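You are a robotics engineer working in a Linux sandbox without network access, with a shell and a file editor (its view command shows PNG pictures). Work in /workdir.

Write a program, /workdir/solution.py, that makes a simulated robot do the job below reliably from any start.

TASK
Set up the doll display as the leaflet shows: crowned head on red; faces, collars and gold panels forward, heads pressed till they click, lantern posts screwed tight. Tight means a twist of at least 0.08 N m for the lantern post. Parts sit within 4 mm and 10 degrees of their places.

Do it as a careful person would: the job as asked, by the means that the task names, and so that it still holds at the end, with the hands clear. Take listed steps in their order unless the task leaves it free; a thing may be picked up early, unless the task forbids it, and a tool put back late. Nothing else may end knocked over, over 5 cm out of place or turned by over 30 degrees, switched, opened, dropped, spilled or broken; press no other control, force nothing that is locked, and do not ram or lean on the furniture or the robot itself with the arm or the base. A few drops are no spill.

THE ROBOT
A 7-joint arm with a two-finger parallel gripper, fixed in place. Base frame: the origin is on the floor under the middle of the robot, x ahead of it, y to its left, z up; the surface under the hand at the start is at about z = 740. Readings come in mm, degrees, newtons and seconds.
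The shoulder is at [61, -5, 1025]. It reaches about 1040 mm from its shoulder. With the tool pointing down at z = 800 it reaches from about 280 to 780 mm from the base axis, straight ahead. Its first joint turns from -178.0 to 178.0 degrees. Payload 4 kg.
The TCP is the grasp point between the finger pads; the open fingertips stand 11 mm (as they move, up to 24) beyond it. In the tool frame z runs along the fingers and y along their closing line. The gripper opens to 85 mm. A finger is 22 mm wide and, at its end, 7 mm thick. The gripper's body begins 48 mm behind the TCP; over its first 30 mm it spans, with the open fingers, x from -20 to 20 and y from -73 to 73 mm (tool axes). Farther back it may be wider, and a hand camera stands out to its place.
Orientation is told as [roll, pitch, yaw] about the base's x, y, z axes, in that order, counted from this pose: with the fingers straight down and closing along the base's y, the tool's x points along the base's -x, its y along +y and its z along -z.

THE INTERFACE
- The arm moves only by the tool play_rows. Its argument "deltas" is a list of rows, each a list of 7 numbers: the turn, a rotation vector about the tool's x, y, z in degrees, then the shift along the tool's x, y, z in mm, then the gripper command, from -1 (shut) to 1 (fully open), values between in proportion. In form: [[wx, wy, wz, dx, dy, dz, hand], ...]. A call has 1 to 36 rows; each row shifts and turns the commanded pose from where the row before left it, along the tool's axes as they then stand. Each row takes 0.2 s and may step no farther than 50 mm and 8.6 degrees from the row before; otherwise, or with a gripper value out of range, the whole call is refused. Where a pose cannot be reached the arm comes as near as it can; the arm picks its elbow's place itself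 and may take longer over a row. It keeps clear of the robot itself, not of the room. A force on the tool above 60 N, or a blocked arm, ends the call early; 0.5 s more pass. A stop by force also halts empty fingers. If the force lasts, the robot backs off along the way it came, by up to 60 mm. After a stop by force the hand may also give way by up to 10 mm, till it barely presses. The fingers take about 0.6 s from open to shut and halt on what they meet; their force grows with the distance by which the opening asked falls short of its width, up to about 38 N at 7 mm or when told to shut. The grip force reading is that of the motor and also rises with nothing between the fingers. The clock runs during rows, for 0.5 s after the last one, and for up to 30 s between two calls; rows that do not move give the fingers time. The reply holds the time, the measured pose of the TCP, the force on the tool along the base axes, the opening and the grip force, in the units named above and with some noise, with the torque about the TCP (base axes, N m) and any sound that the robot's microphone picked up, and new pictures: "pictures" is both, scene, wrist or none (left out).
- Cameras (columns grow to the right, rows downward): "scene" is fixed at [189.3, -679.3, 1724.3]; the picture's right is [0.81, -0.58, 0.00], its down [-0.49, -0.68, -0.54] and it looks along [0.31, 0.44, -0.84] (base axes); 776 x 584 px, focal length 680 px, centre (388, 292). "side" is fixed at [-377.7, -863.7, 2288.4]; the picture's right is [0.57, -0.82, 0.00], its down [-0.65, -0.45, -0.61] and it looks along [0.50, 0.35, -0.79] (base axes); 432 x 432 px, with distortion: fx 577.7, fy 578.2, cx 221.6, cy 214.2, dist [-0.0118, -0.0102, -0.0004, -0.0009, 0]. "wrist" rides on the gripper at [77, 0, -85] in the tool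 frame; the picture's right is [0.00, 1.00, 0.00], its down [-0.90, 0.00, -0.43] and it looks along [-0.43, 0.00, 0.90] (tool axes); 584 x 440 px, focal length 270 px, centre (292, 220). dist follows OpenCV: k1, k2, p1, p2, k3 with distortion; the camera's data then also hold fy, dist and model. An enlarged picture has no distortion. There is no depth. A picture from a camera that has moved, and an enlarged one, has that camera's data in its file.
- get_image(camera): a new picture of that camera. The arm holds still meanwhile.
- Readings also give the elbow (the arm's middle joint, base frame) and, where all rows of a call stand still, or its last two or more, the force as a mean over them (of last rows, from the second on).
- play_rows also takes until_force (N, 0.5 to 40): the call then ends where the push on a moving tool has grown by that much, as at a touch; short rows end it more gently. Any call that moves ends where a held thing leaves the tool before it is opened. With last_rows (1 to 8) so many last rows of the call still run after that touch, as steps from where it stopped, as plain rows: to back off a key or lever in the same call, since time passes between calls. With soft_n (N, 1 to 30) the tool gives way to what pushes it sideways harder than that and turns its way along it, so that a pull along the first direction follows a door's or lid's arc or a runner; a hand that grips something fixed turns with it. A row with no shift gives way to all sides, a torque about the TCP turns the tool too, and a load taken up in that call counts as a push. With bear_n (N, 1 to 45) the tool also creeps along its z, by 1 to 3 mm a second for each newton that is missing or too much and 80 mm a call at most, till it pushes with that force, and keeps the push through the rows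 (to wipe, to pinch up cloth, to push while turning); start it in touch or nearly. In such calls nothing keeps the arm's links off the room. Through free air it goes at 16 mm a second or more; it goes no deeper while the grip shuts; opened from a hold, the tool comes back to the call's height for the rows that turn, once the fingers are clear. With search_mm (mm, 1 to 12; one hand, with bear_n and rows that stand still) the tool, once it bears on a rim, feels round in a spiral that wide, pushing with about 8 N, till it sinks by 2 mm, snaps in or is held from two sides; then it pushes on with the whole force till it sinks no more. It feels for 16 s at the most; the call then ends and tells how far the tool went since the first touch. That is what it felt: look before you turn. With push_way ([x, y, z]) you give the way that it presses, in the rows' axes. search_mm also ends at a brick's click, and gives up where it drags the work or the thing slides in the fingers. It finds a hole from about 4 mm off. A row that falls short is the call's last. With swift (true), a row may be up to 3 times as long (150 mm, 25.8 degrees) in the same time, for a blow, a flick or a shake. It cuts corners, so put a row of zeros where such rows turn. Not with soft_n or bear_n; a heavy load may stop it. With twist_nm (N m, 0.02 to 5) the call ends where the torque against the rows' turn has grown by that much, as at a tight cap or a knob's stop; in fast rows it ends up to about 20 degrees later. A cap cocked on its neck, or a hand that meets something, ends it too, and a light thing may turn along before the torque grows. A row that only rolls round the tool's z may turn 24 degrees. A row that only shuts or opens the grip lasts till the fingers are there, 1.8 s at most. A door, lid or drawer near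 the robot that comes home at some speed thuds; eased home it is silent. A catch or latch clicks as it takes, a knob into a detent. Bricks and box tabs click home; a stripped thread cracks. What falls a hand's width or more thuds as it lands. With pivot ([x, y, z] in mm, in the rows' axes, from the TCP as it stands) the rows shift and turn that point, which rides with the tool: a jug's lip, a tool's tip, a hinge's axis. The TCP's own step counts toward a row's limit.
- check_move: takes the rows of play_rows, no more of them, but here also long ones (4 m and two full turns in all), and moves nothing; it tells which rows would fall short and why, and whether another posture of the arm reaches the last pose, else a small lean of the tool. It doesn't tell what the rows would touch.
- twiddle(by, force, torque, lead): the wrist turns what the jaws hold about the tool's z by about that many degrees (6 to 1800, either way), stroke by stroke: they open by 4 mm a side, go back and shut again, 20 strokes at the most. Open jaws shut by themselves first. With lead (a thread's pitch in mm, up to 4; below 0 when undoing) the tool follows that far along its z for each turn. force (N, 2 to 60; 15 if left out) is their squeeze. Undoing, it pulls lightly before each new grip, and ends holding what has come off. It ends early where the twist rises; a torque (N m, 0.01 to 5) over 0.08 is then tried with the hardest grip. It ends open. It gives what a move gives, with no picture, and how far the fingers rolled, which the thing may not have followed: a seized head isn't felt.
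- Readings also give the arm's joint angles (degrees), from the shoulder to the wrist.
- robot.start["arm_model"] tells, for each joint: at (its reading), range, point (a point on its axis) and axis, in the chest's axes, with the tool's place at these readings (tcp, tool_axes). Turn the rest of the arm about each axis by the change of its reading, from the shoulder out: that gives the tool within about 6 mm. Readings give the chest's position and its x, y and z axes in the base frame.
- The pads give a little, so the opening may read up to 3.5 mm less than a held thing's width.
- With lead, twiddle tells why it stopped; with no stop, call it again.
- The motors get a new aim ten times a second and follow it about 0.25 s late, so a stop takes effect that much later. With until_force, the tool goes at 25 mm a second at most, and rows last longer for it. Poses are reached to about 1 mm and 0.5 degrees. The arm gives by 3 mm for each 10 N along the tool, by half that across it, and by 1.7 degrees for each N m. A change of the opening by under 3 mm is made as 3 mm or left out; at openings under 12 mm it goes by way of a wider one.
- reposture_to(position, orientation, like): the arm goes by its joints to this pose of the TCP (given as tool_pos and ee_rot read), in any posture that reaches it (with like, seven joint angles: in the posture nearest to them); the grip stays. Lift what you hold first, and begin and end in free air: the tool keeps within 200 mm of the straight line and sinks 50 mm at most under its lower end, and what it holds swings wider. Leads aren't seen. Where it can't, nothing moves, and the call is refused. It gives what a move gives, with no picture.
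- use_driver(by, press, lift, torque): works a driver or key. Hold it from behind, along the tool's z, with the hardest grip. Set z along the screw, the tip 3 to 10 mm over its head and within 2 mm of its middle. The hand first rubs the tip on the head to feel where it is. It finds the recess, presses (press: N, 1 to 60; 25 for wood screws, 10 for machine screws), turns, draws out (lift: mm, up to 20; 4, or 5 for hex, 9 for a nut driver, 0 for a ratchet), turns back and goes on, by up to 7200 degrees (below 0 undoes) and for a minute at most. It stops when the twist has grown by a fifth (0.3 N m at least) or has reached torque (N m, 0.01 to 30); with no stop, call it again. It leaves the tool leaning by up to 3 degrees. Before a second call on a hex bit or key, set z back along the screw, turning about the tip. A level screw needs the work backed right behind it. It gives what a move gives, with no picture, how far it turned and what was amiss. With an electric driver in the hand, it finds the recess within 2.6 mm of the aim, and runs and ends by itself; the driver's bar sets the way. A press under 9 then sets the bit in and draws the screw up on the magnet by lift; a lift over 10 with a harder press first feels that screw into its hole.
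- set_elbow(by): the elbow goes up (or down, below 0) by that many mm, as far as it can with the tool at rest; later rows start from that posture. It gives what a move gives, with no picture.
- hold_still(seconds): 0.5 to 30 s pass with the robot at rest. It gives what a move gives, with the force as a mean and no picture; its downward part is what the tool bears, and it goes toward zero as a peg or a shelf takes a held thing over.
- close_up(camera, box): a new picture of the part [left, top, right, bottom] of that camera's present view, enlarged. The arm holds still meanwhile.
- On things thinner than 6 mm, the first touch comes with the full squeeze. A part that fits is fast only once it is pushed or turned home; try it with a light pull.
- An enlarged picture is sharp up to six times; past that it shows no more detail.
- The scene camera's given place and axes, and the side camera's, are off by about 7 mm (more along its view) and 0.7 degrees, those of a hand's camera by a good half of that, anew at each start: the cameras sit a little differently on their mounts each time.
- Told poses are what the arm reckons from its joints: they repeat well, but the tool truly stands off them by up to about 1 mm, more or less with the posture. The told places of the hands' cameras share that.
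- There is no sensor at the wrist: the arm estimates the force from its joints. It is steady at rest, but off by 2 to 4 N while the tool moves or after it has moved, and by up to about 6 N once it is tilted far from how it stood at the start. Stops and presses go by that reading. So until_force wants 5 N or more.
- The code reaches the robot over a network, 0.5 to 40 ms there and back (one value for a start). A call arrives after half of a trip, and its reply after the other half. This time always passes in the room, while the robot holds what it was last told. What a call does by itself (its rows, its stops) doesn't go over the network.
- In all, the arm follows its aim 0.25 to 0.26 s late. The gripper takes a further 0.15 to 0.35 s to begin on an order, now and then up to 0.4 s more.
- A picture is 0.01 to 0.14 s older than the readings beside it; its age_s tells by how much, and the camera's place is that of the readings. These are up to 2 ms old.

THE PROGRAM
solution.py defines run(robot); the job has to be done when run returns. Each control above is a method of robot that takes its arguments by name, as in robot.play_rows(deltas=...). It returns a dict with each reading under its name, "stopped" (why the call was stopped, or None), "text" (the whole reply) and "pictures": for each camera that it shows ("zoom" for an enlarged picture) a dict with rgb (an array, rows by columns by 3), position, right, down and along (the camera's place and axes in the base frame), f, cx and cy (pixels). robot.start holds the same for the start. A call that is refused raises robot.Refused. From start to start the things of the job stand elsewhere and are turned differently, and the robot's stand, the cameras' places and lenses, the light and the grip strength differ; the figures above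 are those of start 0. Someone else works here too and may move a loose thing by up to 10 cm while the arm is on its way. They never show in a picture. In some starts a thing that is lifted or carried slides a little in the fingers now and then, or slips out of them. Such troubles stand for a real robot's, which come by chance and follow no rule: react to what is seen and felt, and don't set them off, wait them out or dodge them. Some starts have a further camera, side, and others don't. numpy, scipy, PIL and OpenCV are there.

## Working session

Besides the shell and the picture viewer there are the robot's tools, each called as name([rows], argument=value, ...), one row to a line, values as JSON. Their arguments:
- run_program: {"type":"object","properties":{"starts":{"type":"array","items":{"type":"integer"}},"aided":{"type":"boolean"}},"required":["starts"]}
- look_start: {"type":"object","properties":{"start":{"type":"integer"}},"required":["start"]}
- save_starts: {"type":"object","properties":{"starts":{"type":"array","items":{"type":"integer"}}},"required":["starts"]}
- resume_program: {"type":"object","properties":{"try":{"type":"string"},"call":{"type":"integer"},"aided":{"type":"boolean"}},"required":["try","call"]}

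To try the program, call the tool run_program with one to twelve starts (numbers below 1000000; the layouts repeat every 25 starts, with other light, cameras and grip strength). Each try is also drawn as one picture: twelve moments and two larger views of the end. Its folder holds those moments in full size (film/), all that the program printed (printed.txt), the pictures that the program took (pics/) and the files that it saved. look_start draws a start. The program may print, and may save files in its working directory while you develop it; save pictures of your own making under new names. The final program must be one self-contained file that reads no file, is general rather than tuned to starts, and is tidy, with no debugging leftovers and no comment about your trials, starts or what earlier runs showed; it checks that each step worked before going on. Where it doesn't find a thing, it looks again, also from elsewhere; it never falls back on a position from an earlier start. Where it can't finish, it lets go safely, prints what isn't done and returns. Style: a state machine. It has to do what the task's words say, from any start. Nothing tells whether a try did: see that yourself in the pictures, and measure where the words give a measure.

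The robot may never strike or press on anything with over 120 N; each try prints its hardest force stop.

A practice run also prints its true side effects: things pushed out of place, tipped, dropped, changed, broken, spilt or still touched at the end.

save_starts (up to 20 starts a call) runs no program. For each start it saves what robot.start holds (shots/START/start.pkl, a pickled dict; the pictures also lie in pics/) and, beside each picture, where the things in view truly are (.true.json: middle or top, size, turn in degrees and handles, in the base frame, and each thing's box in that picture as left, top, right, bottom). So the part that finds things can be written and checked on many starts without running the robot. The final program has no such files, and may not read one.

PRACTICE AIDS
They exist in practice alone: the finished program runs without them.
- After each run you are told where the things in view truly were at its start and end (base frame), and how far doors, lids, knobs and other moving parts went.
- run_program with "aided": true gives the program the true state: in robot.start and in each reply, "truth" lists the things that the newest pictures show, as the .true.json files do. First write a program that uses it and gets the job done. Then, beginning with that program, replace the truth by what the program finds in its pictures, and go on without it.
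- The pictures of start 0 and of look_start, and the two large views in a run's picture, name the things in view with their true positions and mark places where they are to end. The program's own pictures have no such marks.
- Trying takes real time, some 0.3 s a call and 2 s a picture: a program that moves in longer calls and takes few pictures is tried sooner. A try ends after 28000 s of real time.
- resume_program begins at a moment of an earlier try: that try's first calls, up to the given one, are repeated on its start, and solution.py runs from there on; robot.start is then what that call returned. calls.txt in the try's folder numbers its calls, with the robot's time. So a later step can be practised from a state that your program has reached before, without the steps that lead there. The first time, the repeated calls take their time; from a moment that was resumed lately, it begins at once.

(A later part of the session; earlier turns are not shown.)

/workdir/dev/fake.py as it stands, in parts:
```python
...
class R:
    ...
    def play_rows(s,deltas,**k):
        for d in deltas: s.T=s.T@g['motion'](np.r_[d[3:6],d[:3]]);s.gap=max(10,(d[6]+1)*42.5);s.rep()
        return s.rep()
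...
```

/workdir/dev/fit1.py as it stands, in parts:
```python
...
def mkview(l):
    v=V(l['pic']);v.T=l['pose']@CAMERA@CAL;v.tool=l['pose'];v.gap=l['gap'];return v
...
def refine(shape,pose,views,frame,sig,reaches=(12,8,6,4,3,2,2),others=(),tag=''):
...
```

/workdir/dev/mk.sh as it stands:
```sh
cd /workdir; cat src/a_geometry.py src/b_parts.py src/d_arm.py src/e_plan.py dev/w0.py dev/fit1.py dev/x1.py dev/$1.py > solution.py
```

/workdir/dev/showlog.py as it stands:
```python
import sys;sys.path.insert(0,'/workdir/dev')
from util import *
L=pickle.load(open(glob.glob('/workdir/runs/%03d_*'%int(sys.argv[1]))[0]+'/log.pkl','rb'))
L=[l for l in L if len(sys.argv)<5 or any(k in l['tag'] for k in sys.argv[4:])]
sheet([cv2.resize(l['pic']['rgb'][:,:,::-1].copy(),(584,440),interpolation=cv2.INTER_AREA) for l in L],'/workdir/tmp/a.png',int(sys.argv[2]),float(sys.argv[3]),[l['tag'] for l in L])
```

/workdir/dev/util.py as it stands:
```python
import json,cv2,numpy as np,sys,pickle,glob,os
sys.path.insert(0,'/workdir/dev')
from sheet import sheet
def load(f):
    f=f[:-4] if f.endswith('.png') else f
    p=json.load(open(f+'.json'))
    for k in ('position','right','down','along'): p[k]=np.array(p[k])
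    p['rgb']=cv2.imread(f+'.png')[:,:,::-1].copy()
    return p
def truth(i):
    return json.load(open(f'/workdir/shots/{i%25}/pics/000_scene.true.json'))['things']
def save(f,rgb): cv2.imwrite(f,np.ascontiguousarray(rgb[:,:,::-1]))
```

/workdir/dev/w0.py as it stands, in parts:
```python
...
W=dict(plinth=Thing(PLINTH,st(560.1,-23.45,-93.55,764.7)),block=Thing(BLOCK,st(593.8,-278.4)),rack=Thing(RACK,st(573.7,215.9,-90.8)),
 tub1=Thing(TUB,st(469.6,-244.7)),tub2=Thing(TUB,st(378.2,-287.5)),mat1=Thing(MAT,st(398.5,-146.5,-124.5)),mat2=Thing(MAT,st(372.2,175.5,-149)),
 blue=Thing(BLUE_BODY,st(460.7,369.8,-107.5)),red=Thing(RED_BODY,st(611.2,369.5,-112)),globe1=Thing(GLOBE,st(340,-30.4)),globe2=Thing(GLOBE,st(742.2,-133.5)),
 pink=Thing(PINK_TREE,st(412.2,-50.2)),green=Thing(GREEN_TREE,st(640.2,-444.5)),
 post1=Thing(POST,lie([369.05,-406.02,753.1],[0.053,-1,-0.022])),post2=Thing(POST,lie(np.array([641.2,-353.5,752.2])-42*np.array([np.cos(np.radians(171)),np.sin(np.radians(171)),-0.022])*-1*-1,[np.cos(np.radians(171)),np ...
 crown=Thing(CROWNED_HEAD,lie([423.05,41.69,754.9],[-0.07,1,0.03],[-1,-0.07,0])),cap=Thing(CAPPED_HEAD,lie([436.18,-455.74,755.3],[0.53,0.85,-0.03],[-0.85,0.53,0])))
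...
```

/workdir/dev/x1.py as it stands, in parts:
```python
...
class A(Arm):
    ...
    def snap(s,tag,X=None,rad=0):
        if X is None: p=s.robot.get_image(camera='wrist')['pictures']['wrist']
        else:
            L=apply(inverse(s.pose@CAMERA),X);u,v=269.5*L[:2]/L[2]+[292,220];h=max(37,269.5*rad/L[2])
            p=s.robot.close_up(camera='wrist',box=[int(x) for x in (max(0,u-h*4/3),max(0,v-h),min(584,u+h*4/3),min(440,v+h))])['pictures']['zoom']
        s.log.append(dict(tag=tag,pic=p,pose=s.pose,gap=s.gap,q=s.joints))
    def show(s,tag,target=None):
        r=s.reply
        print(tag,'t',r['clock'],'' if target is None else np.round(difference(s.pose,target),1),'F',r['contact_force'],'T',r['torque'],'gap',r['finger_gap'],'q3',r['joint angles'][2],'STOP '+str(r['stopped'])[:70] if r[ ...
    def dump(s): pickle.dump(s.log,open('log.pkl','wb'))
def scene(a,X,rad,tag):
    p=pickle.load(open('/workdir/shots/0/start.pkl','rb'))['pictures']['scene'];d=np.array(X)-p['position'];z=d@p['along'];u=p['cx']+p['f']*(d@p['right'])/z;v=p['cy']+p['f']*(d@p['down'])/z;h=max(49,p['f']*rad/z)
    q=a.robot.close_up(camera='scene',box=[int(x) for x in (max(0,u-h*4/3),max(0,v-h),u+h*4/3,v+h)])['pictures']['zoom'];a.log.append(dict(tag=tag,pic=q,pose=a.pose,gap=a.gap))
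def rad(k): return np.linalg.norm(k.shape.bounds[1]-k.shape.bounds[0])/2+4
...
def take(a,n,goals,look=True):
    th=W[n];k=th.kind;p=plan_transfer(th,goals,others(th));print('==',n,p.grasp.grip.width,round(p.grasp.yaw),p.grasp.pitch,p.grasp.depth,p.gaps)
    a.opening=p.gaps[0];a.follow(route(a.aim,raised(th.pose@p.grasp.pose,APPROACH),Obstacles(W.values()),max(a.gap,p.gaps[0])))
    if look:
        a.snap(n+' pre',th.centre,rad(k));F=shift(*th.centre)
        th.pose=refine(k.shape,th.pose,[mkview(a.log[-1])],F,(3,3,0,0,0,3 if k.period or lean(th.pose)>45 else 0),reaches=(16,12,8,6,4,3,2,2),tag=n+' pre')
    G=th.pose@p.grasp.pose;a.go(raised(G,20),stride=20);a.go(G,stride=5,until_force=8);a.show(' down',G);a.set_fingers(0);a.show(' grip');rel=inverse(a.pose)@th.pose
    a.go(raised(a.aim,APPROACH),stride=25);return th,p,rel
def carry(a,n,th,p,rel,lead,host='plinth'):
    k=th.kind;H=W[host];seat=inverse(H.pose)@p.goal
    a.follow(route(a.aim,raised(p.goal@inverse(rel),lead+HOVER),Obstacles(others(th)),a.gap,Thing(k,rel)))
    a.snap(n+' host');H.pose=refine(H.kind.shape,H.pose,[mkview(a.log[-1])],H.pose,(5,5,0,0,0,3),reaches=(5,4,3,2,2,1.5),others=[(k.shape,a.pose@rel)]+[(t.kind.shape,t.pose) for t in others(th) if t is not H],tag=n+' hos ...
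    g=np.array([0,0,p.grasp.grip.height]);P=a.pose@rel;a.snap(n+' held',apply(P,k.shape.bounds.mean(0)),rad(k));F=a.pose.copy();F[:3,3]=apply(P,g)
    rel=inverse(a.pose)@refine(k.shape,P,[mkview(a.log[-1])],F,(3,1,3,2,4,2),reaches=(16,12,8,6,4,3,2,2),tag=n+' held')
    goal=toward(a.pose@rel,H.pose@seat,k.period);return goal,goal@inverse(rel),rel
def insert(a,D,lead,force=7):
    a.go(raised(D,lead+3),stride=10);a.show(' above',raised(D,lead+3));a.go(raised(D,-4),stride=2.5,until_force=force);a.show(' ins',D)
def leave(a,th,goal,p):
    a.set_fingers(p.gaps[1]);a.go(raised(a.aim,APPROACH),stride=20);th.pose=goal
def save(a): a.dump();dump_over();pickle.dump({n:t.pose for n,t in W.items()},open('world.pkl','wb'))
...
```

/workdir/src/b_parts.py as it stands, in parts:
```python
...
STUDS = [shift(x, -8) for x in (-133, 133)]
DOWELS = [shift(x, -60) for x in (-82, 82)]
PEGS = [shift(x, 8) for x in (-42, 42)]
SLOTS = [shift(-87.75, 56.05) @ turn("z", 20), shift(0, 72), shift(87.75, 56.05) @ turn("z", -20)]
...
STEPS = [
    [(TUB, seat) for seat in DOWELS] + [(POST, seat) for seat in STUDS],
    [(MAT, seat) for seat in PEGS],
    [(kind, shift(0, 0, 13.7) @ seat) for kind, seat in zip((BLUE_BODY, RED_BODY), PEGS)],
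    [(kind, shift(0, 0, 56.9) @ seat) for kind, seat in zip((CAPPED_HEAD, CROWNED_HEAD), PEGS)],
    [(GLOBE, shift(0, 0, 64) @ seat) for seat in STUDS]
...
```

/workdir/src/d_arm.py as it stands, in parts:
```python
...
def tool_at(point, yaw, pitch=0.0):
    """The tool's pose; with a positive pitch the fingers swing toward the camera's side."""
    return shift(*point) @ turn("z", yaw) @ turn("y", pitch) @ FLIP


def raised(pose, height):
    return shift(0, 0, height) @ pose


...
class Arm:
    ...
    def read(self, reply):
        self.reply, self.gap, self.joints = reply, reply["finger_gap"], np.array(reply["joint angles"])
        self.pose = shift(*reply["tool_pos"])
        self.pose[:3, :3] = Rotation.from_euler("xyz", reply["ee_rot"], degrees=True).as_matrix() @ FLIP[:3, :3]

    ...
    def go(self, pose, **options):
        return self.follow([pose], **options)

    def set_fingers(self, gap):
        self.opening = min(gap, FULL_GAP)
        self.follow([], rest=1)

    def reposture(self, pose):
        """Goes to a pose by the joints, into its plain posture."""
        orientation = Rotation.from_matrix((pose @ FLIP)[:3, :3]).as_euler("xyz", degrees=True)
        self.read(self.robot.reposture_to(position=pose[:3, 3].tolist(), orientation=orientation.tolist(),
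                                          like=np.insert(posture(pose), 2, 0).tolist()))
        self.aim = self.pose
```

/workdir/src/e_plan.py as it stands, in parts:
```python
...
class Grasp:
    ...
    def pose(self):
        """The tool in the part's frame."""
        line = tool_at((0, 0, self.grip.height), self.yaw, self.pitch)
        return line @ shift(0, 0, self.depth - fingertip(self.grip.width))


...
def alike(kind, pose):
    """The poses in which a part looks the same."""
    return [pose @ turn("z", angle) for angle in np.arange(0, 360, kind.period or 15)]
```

```bash
cd /workdir; cat runs/015_start0/printed.txt | cut -c1-200
```

```text
start t 132.7 yaw 144.4 z 846.5 T [0.18, -0.29, -0.02] F [-1.0, -1.0, 0.2] q7 -162.5 gap 31.6 0.1 None []
back t 136.0 yaw -15.5 z 846.3 T [0.12, -0.18, -0.21] F [-0.5, -0.6, 0.8] q7 -35.8 gap 31.6 0.1 None []
still t 137.5 yaw -15.7 z 846.0 T [0.12, -0.16, -0.22] F [-0.5, -0.6, 0.8] q7 -35.9 gap 31.6 0.2 None []
still t 139.0 yaw -15.7 z 846.0 T [0.08, -0.14, -0.2] F [-0.3, -0.4, 0.8] q7 -35.9 gap 31.6 0.0 None []
still t 140.5 yaw -15.7 z 846.0 T [0.1, -0.15, -0.21] F [-0.4, -0.4, 0.8] q7 -35.9 gap 31.6 0.0 None []
grip t 141.6 yaw -15.7 z 845.9 T [0.11, -0.17, -0.18] F [-0.5, -0.4, 0.6] q7 -35.9 gap 21.2 36.1 None []
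light t 142.5 yaw -19.7 z 845.7 T [0.21, -0.39, -0.08] F [-1.9, -0.4, 0.8] q7 -39.6 gap 21.2 3.9 stopped in row 3: the held thing left the tool; the commande []
light t 144.0 yaw -23.8 z 845.7 T [-0.07, -0.25, -0.16] F [-0.7, 0.6, 2.0] q7 -43.0 gap 21.2 3.5 None []
light t 145.5 yaw -27.6 z 845.7 T [0.11, -0.35, -0.06] F [-1.3, -0.1, 0.5] q7 -46.2 gap 21.2 3.4 None []
light t 147.1 yaw -31.6 z 845.6 T [0.11, -0.18, -0.13] F [-1.1, -0.6, 1.0] q7 -49.6 gap 21.2 3.9 None []
light t 148.6 yaw -35.7 z 845.6 T [0.09, -0.17, -0.06] F [-1.0, -0.3, -0.2] q7 -53.0 gap 21.2 3.6 None []
light t 150.1 yaw -39.5 z 845.6 T [0.15, -0.27, -0.12] F [-1.0, -0.9, 0.5] q7 -56.2 gap 21.2 3.7 None []
light t 151.6 yaw -43.5 z 845.6 T [0.26, -0.24, -0.13] F [-0.3, -1.2, -0.6] q7 -60.5 gap 21.2 4.3 None []
light t 153.1 yaw -47.7 z 845.6 T [0.18, -0.27, -0.04] F [-0.9, 0.0, 0.4] q7 -64.0 gap 21.2 3.7 None []
light t 154.6 yaw -51.6 z 845.6 T [0.05, -0.34, -0.12] F [-1.3, 0.4, 0.1] q7 -67.2 gap 21.2 3.4 None []
light t 156.1 yaw -55.6 z 845.6 T [0.11, -0.31, -0.13] F [-1.2, -0.9, 0.4] q7 -70.6 gap 21.2 3.4 None []
light t 157.6 yaw -95.8 z 845.4 T [0.17, -0.38, -0.24] F [-2.0, -1.4, 1.4] q7 -104.2 gap 21.6 3.9 None []
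open t 158.7 yaw -95.8 z 845.5 T [0.14, -0.35, -0.22] F [-1.9, -1.5, 1.5] q7 -104.2 gap 32.0 0.1 None []
back t 160.6 yaw -15.8 z 845.6 T [0.1, -0.38, -0.17] F [-1.7, -0.5, 0.0] q7 -38.9 gap 32.0 0.0 None []
grip t 161.7 yaw -15.8 z 845.8 T [0.13, -0.46, -0.22] F [-2.3, -1.3, -0.1] q7 -38.9 gap 20.8 37.9 None []
hard t 163.2 yaw -19.6 z 845.8 T [-0.08, -0.33, -0.11] F [-1.4, 0.4, 0.0] q7 -42.2 gap 20.8 38.1 None []
hard t 164.7 yaw -23.8 z 845.8 T [0.22, -0.29, -0.04] F [-0.8, -1.0, -0.7] q7 -45.8 gap 20.8 37.7 None []
hard t 166.2 yaw -27.5 z 845.8 T [0.13, -0.43, -0.02] F [-2.0, -0.5, -1.5] q7 -49.1 gap 20.8 37.7 None []
hard t 167.8 yaw -31.7 z 845.8 T [0.22, -0.22, -0.05] F [-0.7, -1.4, 0.0] q7 -52.7 gap 20.8 38.1 None []
hard t 169.3 yaw -35.8 z 845.8 T [0.33, -0.32, -0.09] F [-0.6, -2.1, 1.0] q7 -56.2 gap 20.8 38.0 None []
hard t 170.8 yaw -39.8 z 845.7 T [0.28, -0.53, -0.06] F [-2.1, -1.4, 0.9] q7 -60.2 gap 20.8 37.8 None []
hard t 172.3 yaw -43.7 z 845.7 T [0.3, -0.3, -0.2] F [-1.2, -1.3, 0.8] q7 -63.5 gap 20.8 37.6 None []
hard t 173.8 yaw -47.7 z 845.7 T [0.04, -0.22, -0.17] F [-1.1, -0.4, 0.8] q7 -67.0 gap 20.8 38.1 None []
hard t 175.3 yaw -51.6 z 845.7 T [0.09, -0.55, -0.2] F [-2.1, -0.7, -0.3] q7 -70.2 gap 20.8 37.7 None []
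hard t 176.8 yaw -55.7 z 845.7 T [0.4, -0.41, -0.13] F [-1.6, -1.8, 0.6] q7 -74.3 gap 20.8 38.0 None []
hard t 178.1 yaw -85.7 z 845.8 T [0.17, -0.47, 0.04] F [-1.3, -1.0, -0.1] q7 -100.4 gap 20.8 37.8 None []
hard t 179.4 yaw -115.3 z 845.6 T [0.09, -0.22, 0.19] F [-0.4, -0.3, 0.2] q7 -125.2 gap 20.8 37.3 None []
hard t 180.7 yaw -145.4 z 845.4 T [0.09, -0.19, 0.16] F [-0.7, -1.5, 0.0] q7 -150.6 gap 21.2 37.7 None []
hard t 182.0 yaw -175.2 z 845.2 T [0.34, -0.47, 0.33] F [-2.6, -2.2, 1.0] q7 -169.5 gap 21.2 38.1 None []
open t 183.1 yaw -175.7 z 845.9 T [0.17, -0.3, -0.13] F [-2.3, -0.6, 0.7] q7 -170.0 gap 32.5 0.2 None []
```

```bash
cd /workdir; tail -3 runs/015_start0/calls.txt; cat > dev/e8.py <<'EOF'
def run(robot):
    a=A(robot);a.opening=32;tot=[0]
    def tz(tag):
        r=a.reply;print(tag,tot[0],'t',r['clock'],'z',r['tool_pos'][2],'T',r['torque'],'F',r['contact_force'],'q7',r['joint angles'][6],'gap',r['finger_gap'],r['stopped'] and r['stopped'][:60],[l for l in r['text'].split('\n') if 'sound' in l or 'hear' in l or 'crack' in l])
    def roll(deg,per,rest=0,**k):
        n=int(np.ceil(abs(deg)/per));h=float(2*a.opening/85-1);a.read(robot.play_rows(deltas=[[0,0,deg/n,0,0,0,h]]*n+[[0]*6+[h]]*rest,**k));a.aim=a.pose
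    def pl():
        G=a.pose;a.go(raised(G,40));a.snap('host');H=W['plinth']
        H.pose=refine(H.kind.shape,H.pose,[mkview(a.log[-1])],H.pose,(5,5,0,0,0,3),reaches=(8,6,5,4,3,2,2,1.5));a.go(G)
    for s in range(3):
        roll(-180,23);tz('back');pl();a.set_fingers(0);tz('grip')
        for i in range(9): roll(20,8);tot[0]+=20;tz('hard')
        a.set_fingers(32);tz('open')
    roll(-180,23);pl()
    scene(a,a.pose[:3,3],150,'end');a.dump()
EOF
sh dev/mk.sh e8
```

```text
62 182.0 s play_rows
63 183.1 s play_rows
64 183.1 s close_up
```

resume_program(try="015_start0", call=63)

```text
start 0: the program ran to its end; ended at 243 s after 50 calls; force stops 0; side effects: none; picture: runs/016_start0/film.png
truly, at the start (base frame, mm): doll plinth middle [561.0, -25.0, 768.0], turned -93.0 degrees; screen panel middle [524.0, 215.0, 806.0], turned -91.0 degrees; screen panel middle [574.0, 214.0, 806.0], turned -91.0 degrees; screen panel middle [624.0, 214.0, 806.0], turned -91.0 degrees; rush mat middle [399.0, -148.0, 747.0], turned -124.0 degrees; blue doll body middle [461.0, 368.0, 761.0], turned -108.0 degrees; tree tub middle [470.0, -246.0, 753.0], turned -126.0 degrees; green toy tree middle [641.0, -446.0, 775.0], turned 40.0 degrees; lantern globe middle [743.0, -135.0, 757.0], turned 59.0 degrees; rush mat middle [373.0, 174.0, 747.0], turned -149.0 degrees; red doll body middle [612.0, 368.0, 761.0], turned -112.0 degrees; tree tub middle [379.0, -289.0, 753.0], turned -85.0 degrees; pink toy tree middle [413.0, -52.0, 775.0], turned 61.0 degrees; lantern globe middle [341.0, -32.0, 757.0], turned -2.0 degrees; capped doll head middle [447.0, -441.0, 754.0], turned 18.0 degrees; lantern post middle [642.0, -355.0, 752.0], turned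 171.0 degrees
truly, at the end (base frame, mm): doll plinth middle [560.0, -25.0, 768.0], turned -94.0 degrees; screen panel middle [524.0, 215.0, 806.0], turned -91.0 degrees; screen panel middle [574.0, 214.0, 806.0], turned -91.0 degrees; screen panel middle [624.0, 214.0, 806.0], turned -91.0 degrees; rush mat middle [399.0, -148.0, 747.0], turned -124.0 degrees; blue doll body middle [461.0, 368.0, 761.0], turned -108.0 degrees; tree tub middle [470.0, -246.0, 753.0], turned -126.0 degrees; green toy tree middle [641.0, -446.0, 775.0], turned 40.0 degrees; lantern globe middle [743.0, -135.0, 757.0], turned 59.0 degrees; rush mat middle [373.0, 174.0, 747.0], turned -149.0 degrees; red doll body middle [612.0, 368.0, 761.0], turned -112.0 degrees; tree tub middle [379.0, -289.0, 753.0], turned -85.0 degrees; pink toy tree middle [413.0, -52.0, 775.0], turned 61.0 degrees; lantern globe middle [341.0, -32.0, 757.0], turned -2.0 degrees; capped doll head middle [447.0, -441.0, 754.0], turned 18.0 degrees; lantern post middle [642.0, -355.0, 752.0], turned 171.0 degrees
 F [-1.9, -0.8, -0.9] q7 -22.6 gap 32.5 None []
   fit  [ 0.55  0.3  -0.    0.   -0.   -0.12] sd [0.08 0.08 0.   0.   0.   0.07] res 0.28 1434
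grip 180 t 208.1 z 845.5 T [0.1, -0.27, -0.17] F [-1.2, -0.2, 1.0] q7 -22.6 gap 21.2 None []
hard 200 t 209.2 z 845.3 T [0.12, -0.33, 0.39] F [-0.7, -0.5, 1.1] q7 -40.0 gap 21.2 None []
hard 220 t 210.3 z 845.3 T [0.18, -0.35, 0.15] F [-1.6, -1.4, -0.8] q7 -58.4 gap 20.4 None []
hard 240 t 211.4 z 845.1 T [0.28, -0.54, 0.04] F [-1.3, -1.4, 0.7] q7 -76.6 gap 21.2 None []
hard 260 t 212.5 z 845.0 T [0.21, -0.24, 0.15] F [-2.1, -1.7, 1.1] q7 -93.9 gap 21.2 None []
hard 280 t 214.4 z 845.0 T [0.07, -0.28, -0.01] F [-0.6, -0.9, -0.5] q7 -111.5 gap 20.8 None []
hard 300 t 215.5 z 845.2 T [0.13, -0.26, 0.2] F [-0.7, -0.8, -0.8] q7 -129.1 gap 20.8 None []
hard 320 t 216.6 z 845.4 T [0.05, -0.28, 0.24] F [-1.9, -0.9, -0.2] q7 -145.1 gap 20.8 None []
hard 340 t 217.7 z 845.5 T [0.27, -0.43, 0.15] F [-0.9, -2.8, -0.8] q7 -161.5 gap 21.2 None []
hard 360 t 218.8 z 845.5 T [0.12, -0.49, 0.25] F [-1.8, -1.5, 0.0] q7 -171.0 gap 21.2 None []
open 360 t 220.7 z 845.4 T [-0.02, -0.37, -0.08] F [-1.2, -0.5, 0.3] q7 -171.8 gap 32.5 None []
back 360 t 223.9 z 846.3 T [0.09, -0.58, -0.13] F [-2.4, -0.7, 1.5] q7 -22.2 gap 32.5 None []
   fit  [-0.85 -0.45  0.    0.   -0.    0.01] sd [0.08 0.08 0.   0.   0.   0.07] res 0.29 1405
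grip 360 t 226.9 z 846.0 T [0.15, -0.3, -0.11] F [-1.0, -1.4, -0.1] q7 -22.3 gap 21.2 None []
hard 380 t 228.0 z 845.8 T [0.4, -0.22, 0.32] F [-0.5, -2.4, 1.1] q7 -39.9 gap 21.6 None []
hard 400 t 229.1 z 845.8 T [0.04, -0.25, 0.14] F [-1.4, -1.2, 0.6] q7 -58.3 gap 20.4 None []
hard 420 t 230.3 z 845.9 T [-0.01, -0.38, 0.15] F [-1.1, -1.1, 0.5] q7 -76.3 gap 21.2 None []
hard 440 t 231.4 z 845.9 T [0.12, -0.21, 0.24] F [-0.7, -1.2, 0.2] q7 -93.8 gap 21.2 None []
hard 460 t 232.5 z 845.7 T [-0.08, -0.15, 0.17] F [-1.1, 0.6, -0.1] q7 -111.3 gap 21.2 None []
hard 480 t 233.6 z 845.6 T [-0.12, -0.24, 0.18] F [-0.3, -0.3, 0.0] q7 -127.6 gap 20.8 None []
hard 500 t 234.7 z 845.5 T [0.08, -0.47, 0.14] F [-1.1, -1.1, -0.8] q7 -145.5 gap 20.8 None []
hard 520 t 235.8 z 845.4 T [0.04, -0.33, 0.25] F [-1.4, -1.1, -0.1] q7 -161.3 gap 21.2 None []
hard 540 t 236.9 z 845.1 T [0.16, -0.36, 0.22] F [-1.3, -1.4, -0.5] q7 -170.2 gap 21.2 None []
open 540 t 238.0 z 846.3 T [0.07, -0.39, -0.14] F [-2.0, -0.5, -1.2] q7 -170.6 gap 32.5 None []
   fit  [ 0.67 -0.02 -0.    0.   -0.   -0.08] sd [0.08 0.08 0.   0.   0.   0.06] res 0.27 1442
```

```bash
cd /workdir; cat runs/016_start0/printed.txt | cut -c1-200
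```

```text
back 0 t 186.4 z 845.8 T [0.12, -0.27, -0.14] F [-0.8, -0.4, 1.3] q7 -21.2 gap 32.5 None []
   fit  [ 0.37 -0.69  0.    0.    0.    0.  ] sd [0.09 0.08 0.   0.   0.   0.07] res 0.32 1484
grip 0 t 189.3 z 845.4 T [0.07, -0.48, -0.09] F [-2.7, -1.1, 1.1] q7 -21.4 gap 21.2 None []
hard 20 t 190.4 z 845.3 T [0.25, -0.49, 0.2] F [-1.3, -1.8, -0.4] q7 -38.8 gap 21.2 None []
hard 40 t 191.6 z 845.2 T [0.14, -0.41, 0.17] F [-1.0, -1.4, 0.9] q7 -57.2 gap 20.4 None []
hard 60 t 192.7 z 845.1 T [0.27, -0.58, 0.16] F [-1.7, -2.0, 1.2] q7 -75.2 gap 21.2 None []
hard 80 t 193.8 z 845.5 T [0.06, -0.54, 0.12] F [-2.8, -0.8, 0.4] q7 -92.7 gap 21.2 None []
hard 100 t 195.6 z 845.4 T [0.12, -0.24, 0.09] F [-0.6, -0.2, 0.4] q7 -110.4 gap 20.8 None []
hard 120 t 196.7 z 845.2 T [0.05, -0.08, 0.19] F [-1.0, 0.3, 0.0] q7 -126.3 gap 20.8 None []
hard 140 t 197.8 z 845.3 T [-0.05, -0.41, 0.24] F [-2.1, -0.2, 0.1] q7 -143.6 gap 20.8 None []
hard 160 t 198.9 z 845.4 T [0.22, -0.29, 0.16] F [-0.8, -1.2, 0.3] q7 -161.1 gap 21.2 None []
hard 180 t 200.0 z 845.5 T [0.15, -0.41, 0.17] F [-0.9, -1.6, -0.4] q7 -169.9 gap 21.2 None []
open 180 t 201.9 z 845.3 T [0.12, -0.42, -0.18] F [-2.0, -0.4, 0.1] q7 -170.5 gap 32.5 None []
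back 180 t 205.2 z 845.7 T [0.16, -0.46, -0.12] F [-1.9, -0.8, -0.9] q7 -22.6 gap 32.5 None []
   fit  [ 0.55  0.3  -0.    0.   -0.   -0.12] sd [0.08 0.08 0.   0.   0.   0.07] res 0.28 1434
grip 180 t 208.1 z 845.5 T [0.1, -0.27, -0.17] F [-1.2, -0.2, 1.0] q7 -22.6 gap 21.2 None []
hard 200 t 209.2 z 845.3 T [0.12, -0.33, 0.39] F [-0.7, -0.5, 1.1] q7 -40.0 gap 21.2 None []
hard 220 t 210.3 z 845.3 T [0.18, -0.35, 0.15] F [-1.6, -1.4, -0.8] q7 -58.4 gap 20.4 None []
hard 240 t 211.4 z 845.1 T [0.28, -0.54, 0.04] F [-1.3, -1.4, 0.7] q7 -76.6 gap 21.2 None []
hard 260 t 212.5 z 845.0 T [0.21, -0.24, 0.15] F [-2.1, -1.7, 1.1] q7 -93.9 gap 21.2 None []
hard 280 t 214.4 z 845.0 T [0.07, -0.28, -0.01] F [-0.6, -0.9, -0.5] q7 -111.5 gap 20.8 None []
hard 300 t 215.5 z 845.2 T [0.13, -0.26, 0.2] F [-0.7, -0.8, -0.8] q7 -129.1 gap 20.8 None []
hard 320 t 216.6 z 845.4 T [0.05, -0.28, 0.24] F [-1.9, -0.9, -0.2] q7 -145.1 gap 20.8 None []
hard 340 t 217.7 z 845.5 T [0.27, -0.43, 0.15] F [-0.9, -2.8, -0.8] q7 -161.5 gap 21.2 None []
hard 360 t 218.8 z 845.5 T [0.12, -0.49, 0.25] F [-1.8, -1.5, 0.0] q7 -171.0 gap 21.2 None []
open 360 t 220.7 z 845.4 T [-0.02, -0.37, -0.08] F [-1.2, -0.5, 0.3] q7 -171.8 gap 32.5 None []
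back 360 t 223.9 z 846.3 T [0.09, -0.58, -0.13] F [-2.4, -0.7, 1.5] q7 -22.2 gap 32.5 None []
   fit  [-0.85 -0.45  0.    0.   -0.    0.01] sd [0.08 0.08 0.   0.   0.   0.07] res 0.29 1405
grip 360 t 226.9 z 846.0 T [0.15, -0.3, -0.11] F [-1.0, -1.4, -0.1] q7 -22.3 gap 21.2 None []
hard 380 t 228.0 z 845.8 T [0.4, -0.22, 0.32] F [-0.5, -2.4, 1.1] q7 -39.9 gap 21.6 None []
hard 400 t 229.1 z 845.8 T [0.04, -0.25, 0.14] F [-1.4, -1.2, 0.6] q7 -58.3 gap 20.4 None []
hard 420 t 230.3 z 845.9 T [-0.01, -0.38, 0.15] F [-1.1, -1.1, 0.5] q7 -76.3 gap 21.2 None []
hard 440 t 231.4 z 845.9 T [0.12, -0.21, 0.24] F [-0.7, -1.2, 0.2] q7 -93.8 gap 21.2 None []
hard 460 t 232.5 z 845.7 T [-0.08, -0.15, 0.17] F [-1.1, 0.6, -0.1] q7 -111.3 gap 21.2 None []
hard 480 t 233.6 z 845.6 T [-0.12, -0.24, 0.18] F [-0.3, -0.3, 0.0] q7 -127.6 gap 20.8 None []
hard 500 t 234.7 z 845.5 T [0.08, -0.47, 0.14] F [-1.1, -1.1, -0.8] q7 -145.5 gap 20.8 None []
hard 520 t 235.8 z 845.4 T [0.04, -0.33, 0.25] F [-1.4, -1.1, -0.1] q7 -161.3 gap 21.2 None []
hard 540 t 236.9 z 845.1 T [0.16, -0.36, 0.22] F [-1.3, -1.4, -0.5] q7 -170.2 gap 21.2 None []
open 540 t 238.0 z 846.3 T [0.07, -0.39, -0.14] F [-2.0, -0.5, -1.2] q7 -170.6 gap 32.5 None []
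   fit  [ 0.67 -0.02 -0.    0.   -0.   -0.08] sd [0.08 0.08 0.   0.   0.   0.06] res 0.27 1442
```

```bash
cd /workdir
cat > dev/e9.py <<'EOF'
def run(robot):
    t0=time.time();a=A(robot);a.opening=36
    try:
        a.go(raised(a.pose,120));a.reposture(tool_at(a.pose[:3,3],170))
        H=W['plinth'];a.snap('host');H.pose=refine(H.kind.shape,H.pose,[mkview(a.log[-1])],H.pose,(5,5,0,0,0,3),reaches=(5,4,3,2,2,1.5))
        W['post1'].pose=H.pose@STUDS[1]
        for n,seat in (('tub1',DOWELS[0]),('mat1',PEGS[0]),('blue',STEPS[2][0][1]),('cap',STEPS[3][0][1]),('globe1',STEPS[4][1][1]),('green',STEPS[4][2][1]),('panel2',SLOTS[1])):
            k=W[n].kind
            th,p,rel=take(a,n,alike(k,H.pose@seat))
            goal,D,rel=carry(a,n,th,p,rel,k.lead);insert(a,D,k.lead)
            if n in('cap','green','panel2','blue'):
                for f in (12,20,32):
                    a.go(raised(a.aim,-10),stride=1.5,until_force=f,rest=0);a.show('  push %d'%f,D)
                    if n!='cap': break
                a.go(raised(a.aim,2));a.show('  relax',D)
            scene(a,goal[:3,3]+[0,0,20],70,n+' in');leave(a,th,goal,p)
            a.snap(n+' free',th.centre,rad(k));refine(k.shape,th.pose,[mkview(a.log[-1])],th.pose,(1,1,4,2,2,3 if k.period else 0),tag=n+' free')
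        print('real',time.time()-t0)
    finally: save(a)
EOF
sh dev/mk.sh e9; python - <<'EOF'
import re
s=open('/workdir/dev/fake.py').read()
print('ok')
EOF
timeout 300 python dev/fake.py 2>&1 | tail -20
```

```text
ok
== tub1 34 150 -7.5 18 (56, 56)
== mat1 47.6 0 0.0 4.5 (69.6, 60.6)
== blue 51.8 300 0.0 10 (73.8, 73.8)
== cap 29.4 180 -45.0 5 (51.4, 51.4)
== globe1 42 180 -15.0 13 (64, 64)
== green 40 135 7.5 15 (62, 62)
== panel2 5.8 0 0.0 10 (27.8, 27.8)
real 5.866525888442993
```

resume_program(try="015_start0", call=63)

```text
start 0: the program ran to its end; ended at 336 s after 118 calls; force stops 0; side effects: none; picture: runs/017_start0/film.png
truly, at the start (base frame, mm): doll plinth middle [561.0, -25.0, 768.0], turned -93.0 degrees; screen panel middle [524.0, 215.0, 806.0], turned -91.0 degrees; screen panel middle [574.0, 214.0, 806.0], turned -91.0 degrees; screen panel middle [624.0, 214.0, 806.0], turned -91.0 degrees; rush mat middle [399.0, -148.0, 747.0], turned -124.0 degrees; blue doll body middle [461.0, 368.0, 761.0], turned -108.0 degrees; tree tub middle [470.0, -246.0, 753.0], turned -126.0 degrees; green toy tree middle [641.0, -446.0, 775.0], turned 40.0 degrees; lantern globe middle [743.0, -135.0, 757.0], turned 59.0 degrees; rush mat middle [373.0, 174.0, 747.0], turned -149.0 degrees; red doll body middle [612.0, 368.0, 761.0], turned -112.0 degrees; tree tub middle [379.0, -289.0, 753.0], turned -85.0 degrees; pink toy tree middle [413.0, -52.0, 775.0], turned 61.0 degrees; lantern globe middle [341.0, -32.0, 757.0], turned -2.0 degrees; capped doll head middle [447.0, -441.0, 754.0], turned 18.0 degrees; lantern post middle [642.0, -355.0, 752.0], turned 171.0 degrees
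truly, at the end (base frame, mm): doll plinth middle [560.0, -25.0, 768.0], turned -94.0 degrees; screen panel middle [524.0, 215.0, 806.0], turned -91.0 degrees; screen panel middle [574.0, 214.0, 806.0], turned -91.0 degrees; screen panel middle [633.0, -20.0, 833.0], turned -94.0 degrees; rush mat middle [571.0, 16.0, 771.0], turned -93.0 degrees; blue doll body middle [571.0, 16.0, 799.0], turned -94.0 degrees; tree tub middle [506.0, 60.0, 777.0], turned -84.0 degrees; green toy tree middle [506.0, 60.0, 809.0], turned 37.0 degrees; lantern globe middle [743.0, -135.0, 757.0], turned 59.0 degrees; rush mat middle [373.0, 174.0, 747.0], turned -149.0 degrees; red doll body middle [612.0, 368.0, 761.0], turned -112.0 degrees; tree tub middle [379.0, -289.0, 753.0], turned -85.0 degrees; pink toy tree middle [413.0, -52.0, 775.0], turned 61.0 degrees; lantern globe middle [543.0, -157.0, 845.0], turned 39.0 degrees; capped doll head middle [571.0, 16.0, 840.0], turned -92.0 degrees; lantern post middle [642.0, -355.0, 752.0], turned 171.0 degrees
0.1   0.37 -0.   -0.   -0.    0.  ] sd [0.16 0.14 0.   0.   0.   0.  ] res 0.73 66
 down t 301.1 [ 0.4  0.2 -0.2  0.   0.3  0.2] F [0.1, -0.6, 1.0] T [0.14, -0.12, -0.07] gap 61.2 q3 6.6  []
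 grip t 302.7  F [0.0, -0.5, 1.0] T [0.13, -0.12, -0.09] gap 39.6 q3 6.6  [('mean force', [0.08, -0.54, 1.08])]
   fit green host [-0.23 -0.51  0.   -0.   -0.   -0.07] sd [0.12 0.09 0.   0.   0.   0.06] res 0.35 768
   fit green held [-1.18 -0.23 -0.19  0.02 -0.67  0.  ] sd [0.42 0.15 0.53 0.44 0.35 1.98] res 0.58 75
 above t 309.2 [ 1.  -0.1 -0.3  0.1 -0.2  0.1] F [-1.3, -0.2, 0.6] T [0.16, -0.2, -0.03] gap 39.6 q3 10.3  []
 ins t 310.9 [ 1.2 -0.2 12.8  0.1 -0.2  0. ] F [-1.3, -0.2, 1.6] T [0.06, -0.19, -0.12] gap 39.6 q3 10.3 STOP stopped in row 6: the force on the tool changed by as much as was aske []
  push 12 t 312.7 [ 1.5 -0.3 12.7  0.1 -0.2  0. ] F [-1.8, 0.0, 1.7] T [0.1, -0.22, -0.08] gap 39.6 q3 10.4 STOP stopped in row 6: the force on the tool changed by as much as was aske []
  relax t 313.4 [ 0.7 -0.8 13.6  0.1 -0.2  0. ] F [-0.7, -0.6, 0.4] T [0.08, -0.15, -0.07] gap 39.6 q3 10.3  []
   fit green free [ 0.09  0.02 -0.23 -0.1   0.32  0.  ] sd [0.87 0.86 0.7  1.01 1.01 0.  ] res 0.47 73
== panel2 5.8 0 0.0 10 (27.8, 27.8)
   fit panel2 pre [ 0.59 -0.62 -0.    0.   -0.    0.19] sd [0.06 0.09 0.   0.   0.   0.11] res 0.28 284
 down t 322.2 [-0.2 -0.3 -0.7 -0.2  0.1 -0.3] F [-0.4, 0.2, 1.4] T [-0.04, -0.16, 0.0] gap 28.4 q3 -24.6  []
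 grip t 323.5  F [-0.5, 0.1, 1.3] T [-0.04, -0.16, 0.0] gap 6.0 q3 -24.6  [('mean force', [-0.45, 0.11, 1.38])]
   fit panel2 host [ 0.49  0.66 -0.    0.    0.   -0.04] sd [0.14 0.13 0.   0.   0.   0.08] res 0.35 943
   fit panel2 held [ 1.05 -0.48 -0.41 -0.2   1.03  0.65] sd [0.11 0.18 0.17 0.12 0.07 0.29] res 0.34 319
 above t 328.0 [-0.4 -0.3 -0.3  0.  -0.1  0.3] F [-0.3, -0.1, -0.7] T [0.05, -0.22, -0.22] gap 6.0 q3 -25.8  []
 ins t 329.4 [ 0.3  1.2 14.8  0.1 -0.1  0.2] F [-0.2, 0.7, 0.1] T [0.05, -0.09, -0.13] gap 6.0 q3 -25.8 STOP stopped in row 5: the force on the tool changed by as much as was aske []
  push 12 t 331.4 [ 0.3  1.1 14.6  0.3 -0.2  0.2] F [-0.7, 1.0, 0.8] T [0.17, -0.32, -0.09] gap 6.0 q3 -25.8 STOP stopped in row 7: the force on the tool changed by as much as was aske []
  relax t 332.8 [ 0.7  0.3 16.2  0.1 -0.2  0.2] F [-1.3, 0.4, 0.5] T [-0.03, -0.34, -0.15] gap 6.0 q3 -25.8  []
   fit panel2 free [ 0.19 -0.43 -0.33 -0.17 -0.38  0.59] sd [0.37 0.15 3.04 0.12 1.18 0.19] res 0.36 168
real 172.7006802558899
```

```bash
cd /workdir; grep -v "^   fit.*\(pre\|host\)" runs/017_start0/printed.txt | sed 's/STOP stopped in row/STOP/; s/the force on the tool changed by as much as was aske//' | cut -c1-190 | head -75; python dev/showlog.py 17 4 0.55 " in"
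```

```text
   fit  [ 0.46 -0.37  0.    0.   -0.    0.07] sd [0.11 0.11 0.   0.   0.   0.07] res 0.32 1847
== tub1 34 150 -7.5 18 (56, 56)
 down t 199.2 [-0.3 -0.6 -0.1 -0.1 -0.2  0. ] F [-1.2, -2.2, 0.3] T [0.27, -0.32, -0.07] gap 56.4 q3 5.5  []
 grip t 200.3  F [-1.3, -2.1, 0.5] T [0.24, -0.38, -0.06] gap 33.2 q3 5.5  [('mean force', [-1.36, -2.09, 0.35])]
   fit tub1 held [ 0.15  0.7  -0.05  0.04  0.17 -0.  ] sd [0.14 0.05 0.23 0.36 0.21 1.98] res 0.28 223
 above t 205.5 [ 0.   0.  -0.5  0.2  0.2 -0.1] F [-2.4, 0.0, -0.4] T [0.03, -0.48, -0.11] gap 33.2 q3 -5.1  []
 ins t 207.6 [-0.1 -0.2  0.   0.2  0.1 -0.1] F [-0.9, -0.1, 1.1] T [0.15, -0.23, -0.08] gap 33.2 q3 -5.0 STOP 7:  []
   fit tub1 free [ 0.16 -0.01  0.35  0.04 -0.04 -0.  ] sd [0.16 0.12 0.28 0.26 0.26 0.  ] res 0.35 235
== mat1 47.6 0 0.0 4.5 (69.6, 60.6)
 down t 214.5 [ 0.4  0.   0.5 -0.2  0.1  0.2] F [-2.2, -0.5, 0.7] T [0.05, -0.49, -0.09] gap 70.4 q3 -12.2  []
 grip t 216.1  F [-1.5, -0.8, 0.9] T [0.1, -0.35, -0.13] gap 48.0 q3 -12.1  [('mean force', [-1.91, -0.64, 0.9])]
   fit mat1 held [-0.16 -0.05  0.48  0.26 -0.61  0.41] sd [0.2  0.08 0.31 0.49 0.29 0.22] res 0.51 228
 above t 220.5 [-0.1  0.3  0.1 -0.1 -0.1  0.1] F [-1.6, -0.1, 1.3] T [-0.11, -0.36, -0.14] gap 48.0 q3 -23.9  []
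 ins t 224.7 [-0.1  0.7 -0.4 -0.5 -0.  -0. ] F [-2.5, -0.7, 2.6] T [0.07, -0.48, -0.15] gap 48.0 q3 -22.1 STOP 16: the force on the tool changed by as much as was ask []
   fit mat1 free [-0.7  -0.41  0.18  0.03  0.56  0.15] sd [0.15 0.12 0.3  0.57 0.31 0.16] res 0.22 228
== blue 51.8 300 0.0 10 (73.8, 73.8)
 down t 233.6 [-0.8 -0.   0.6  0.3  0.1  0.1] F [-1.3, -0.1, 0.3] T [-0.15, -0.28, -0.06] gap 74.0 q3 -5.9  []
 grip t 235.2  F [-1.1, 0.3, 0.2] T [-0.18, -0.25, -0.05] gap 51.1 q3 -5.9  [('mean force', [-1.15, 0.13, 0.37])]
   fit blue held [ 0.03  0.04  0.95 -0.2   0.86  0.05] sd [0.3  0.09 0.26 0.29 0.42 0.27] res 0.61 322
 above t 241.0 [-0.4 -0.5  0.   0.  -0.1  0.2] F [-3.1, -1.1, 0.6] T [0.07, -0.51, -0.05] gap 51.1 q3 -7.8  []
 ins t 243.7 [-0.2  0.3 -0.8  0.1 -0.2  0.3] F [-2.1, -0.8, 5.2] T [0.17, -0.32, 0.02] gap 51.1 q3 -7.6  []
  push 12 t 245.4 [ 0.   0.3 -0.7 -0.1 -0.3  0.4] F [-1.0, -0.4, 1.0] T [0.18, -0.28, -0.02] gap 51.1 q3 -7.5 STOP 6:  []
  relax t 246.2 [-0.4  0.1  0.8 -0.1 -0.3  0.4] F [-1.2, -0.7, -1.0] T [0.16, -0.39, 0.01] gap 51.1 q3 -7.5  []
   fit blue free [ 0.16 -0.32 -1.22  0.26  0.31 -0.68] sd [0.2  0.24 0.4  0.35 0.29 0.27] res 0.52 336
== cap 29.4 180 -45.0 5 (51.4, 51.4)
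 down t 256.7 [-1.4 -0.   0.  -0.   0.3  0.2] F [-0.3, 1.0, 1.3] T [0.0, -0.27, 0.05] gap 51.6 q3 48.7  []
 grip t 258.3  F [-0.8, 1.5, 0.7] T [-0.15, -0.11, 0.11] gap 28.8 q3 48.7  [('mean force', [-0.5, 1.19, 0.65])]
   fit cap held [ 0.24  0.1  -0.02 -0.69 -0.57  0.04] sd [0.17 0.05 0.27 0.4  0.39 0.36] res 0.4 419
 above t 265.0 [-0.8 -0.2  0.5  0.3 -0.  -0. ] F [-1.1, -2.9, 0.9] T [0.16, -0.16, -0.1] gap 28.8 q3 3.9  []
 ins t 267.2 [-0.1 -0.7  3.6  0.2 -0.  -0. ] F [-0.9, -2.6, 0.2] T [0.02, -0.13, -0.15] gap 28.8 q3 3.8 STOP 9:  []
  push 12 t 269.1 [ 0.3 -0.6 -0.4  0.  -0.2 -0.1] F [-0.7, -2.5, 8.9] T [0.08, -0.07, 0.0] gap 28.8 q3 3.7  [('heard', 'snap')]
  push 20 t 271.1 [ 1.2 -0.3 -1.4  0.7 -0.6  0.2] F [-3.1, -2.7, 24.4] T [0.42, -0.14, -0.04] gap 28.8 q3 3.4  []
  push 32 t 273.0 [ 1.5 -0.5 -9.8  0.9 -0.7  0.3] F [-4.7, -2.4, 30.3] T [0.29, -0.21, -0.23] gap 28.8 q3 3.2  []
  relax t 273.7 [ 1.5 -0.4 -9.7  0.7 -0.6  0.2] F [-4.7, -3.2, 27.0] T [0.21, -0.22, -0.21] gap 28.8 q3 3.2  []
   fit cap free [ 1.69  0.2   0.26 -0.27  0.64  2.22] sd [0.2  0.08 0.09 0.14 0.49 0.63] res 0.44 425
== globe1 42 180 -15.0 13 (64, 64)
 down t 283.5 [-0.3 -0.1 -2.9 -0.1  0.2 -0.1] F [-1.4, -0.6, 1.2] T [0.15, -0.34, -0.13] gap 64.3 q3 -1.2  []
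 grip t 285.1  F [-2.3, -0.6, 3.6] T [0.04, -0.3, -0.09] gap 41.6 q3 -1.3  [('mean force', [-1.9, -0.54, 2.72])]
   fit globe1 held [ 0.17 -0.08  0.07 -0.03  0.17  0.01] sd [0.21 0.09 0.23 0.62 0.29 1.93] res 0.26 165
 above t 289.7 [-0.5 -0.1 -1.1 -0.2 -0.1 -0. ] F [-0.8, 0.1, 1.0] T [0.01, -0.29, -0.08] gap 41.6 q3 -6.7  []
 ins t 292.8 [-0.8  0.3 -0.2 -0.2 -0.1 -0. ] F [-0.9, -1.0, 1.9] T [0.33, -0.32, -0.06] gap 41.6 q3 -6.5 STOP 11: the force on the tool changed by as much as was ask []
   fit globe1 free [-0.34  0.39 -0.22  0.12 -0.09  0.  ] sd [0.27 0.17 0.29 0.35 0.32 0.  ] res 0.31 175
== green 40 135 7.5 15 (62, 62)
 down t 301.1 [ 0.4  0.2 -0.2  0.   0.3  0.2] F [0.1, -0.6, 1.0] T [0.14, -0.12, -0.07] gap 61.2 q3 6.6  []
 grip t 302.7  F [0.0, -0.5, 1.0] T [0.13, -0.12, -0.09] gap 39.6 q3 6.6  [('mean force', [0.08, -0.54, 1.08])]
   fit green held [-1.18 -0.23 -0.19  0.02 -0.67  0.  ] sd [0.42 0.15 0.53 0.44 0.35 1.98] res 0.58 75
 above t 309.2 [ 1.  -0.1 -0.3  0.1 -0.2  0.1] F [-1.3, -0.2, 0.6] T [0.16, -0.2, -0.03] gap 39.6 q3 10.3  []
 ins t 310.9 [ 1.2 -0.2 12.8  0.1 -0.2  0. ] F [-1.3, -0.2, 1.6] T [0.06, -0.19, -0.12] gap 39.6 q3 10.3 STOP 6:  []
  push 12 t 312.7 [ 1.5 -0.3 12.7  0.1 -0.2  0. ] F [-1.8, 0.0, 1.7] T [0.1, -0.22, -0.08] gap 39.6 q3 10.4 STOP 6:  []
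  relax t 313.4 [ 0.7 -0.8 13.6  0.1 -0.2  0. ] F [-0.7, -0.6, 0.4] T [0.08, -0.15, -0.07] gap 39.6 q3 10.3  []
   fit green free [ 0.09  0.02 -0.23 -0.1   0.32  0.  ] sd [0.87 0.86 0.7  1.01 1.01 0.  ] res 0.47 73
== panel2 5.8 0 0.0 10 (27.8, 27.8)
 down t 322.2 [-0.2 -0.3 -0.7 -0.2  0.1 -0.3] F [-0.4, 0.2, 1.4] T [-0.04, -0.16, 0.0] gap 28.4 q3 -24.6  []
 grip t 323.5  F [-0.5, 0.1, 1.3] T [-0.04, -0.16, 0.0] gap 6.0 q3 -24.6  [('mean force', [-0.45, 0.11, 1.38])]
   fit panel2 held [ 1.05 -0.48 -0.41 -0.2   1.03  0.65] sd [0.11 0.18 0.17 0.12 0.07 0.29] res 0.34 319
 above t 328.0 [-0.4 -0.3 -0.3  0.  -0.1  0.3] F [-0.3, -0.1, -0.7] T [0.05, -0.22, -0.22] gap 6.0 q3 -25.8  []
 ins t 329.4 [ 0.3  1.2 14.8  0.1 -0.1  0.2] F [-0.2, 0.7, 0.1] T [0.05, -0.09, -0.13] gap 6.0 q3 -25.8 STOP 5:  []
  push 12 t 331.4 [ 0.3  1.1 14.6  0.3 -0.2  0.2] F [-0.7, 1.0, 0.8] T [0.17, -0.32, -0.09] gap 6.0 q3 -25.8 STOP 7:  []
  relax t 332.8 [ 0.7  0.3 16.2  0.1 -0.2  0.2] F [-1.3, 0.4, 0.5] T [-0.03, -0.34, -0.15] gap 6.0 q3 -25.8  []
   fit panel2 free [ 0.19 -0.43 -0.33 -0.17 -0.38  0.59] sd [0.37 0.15 3.04 0.12 1.18 0.19] res 0.36 168
real 172.7006802558899
```

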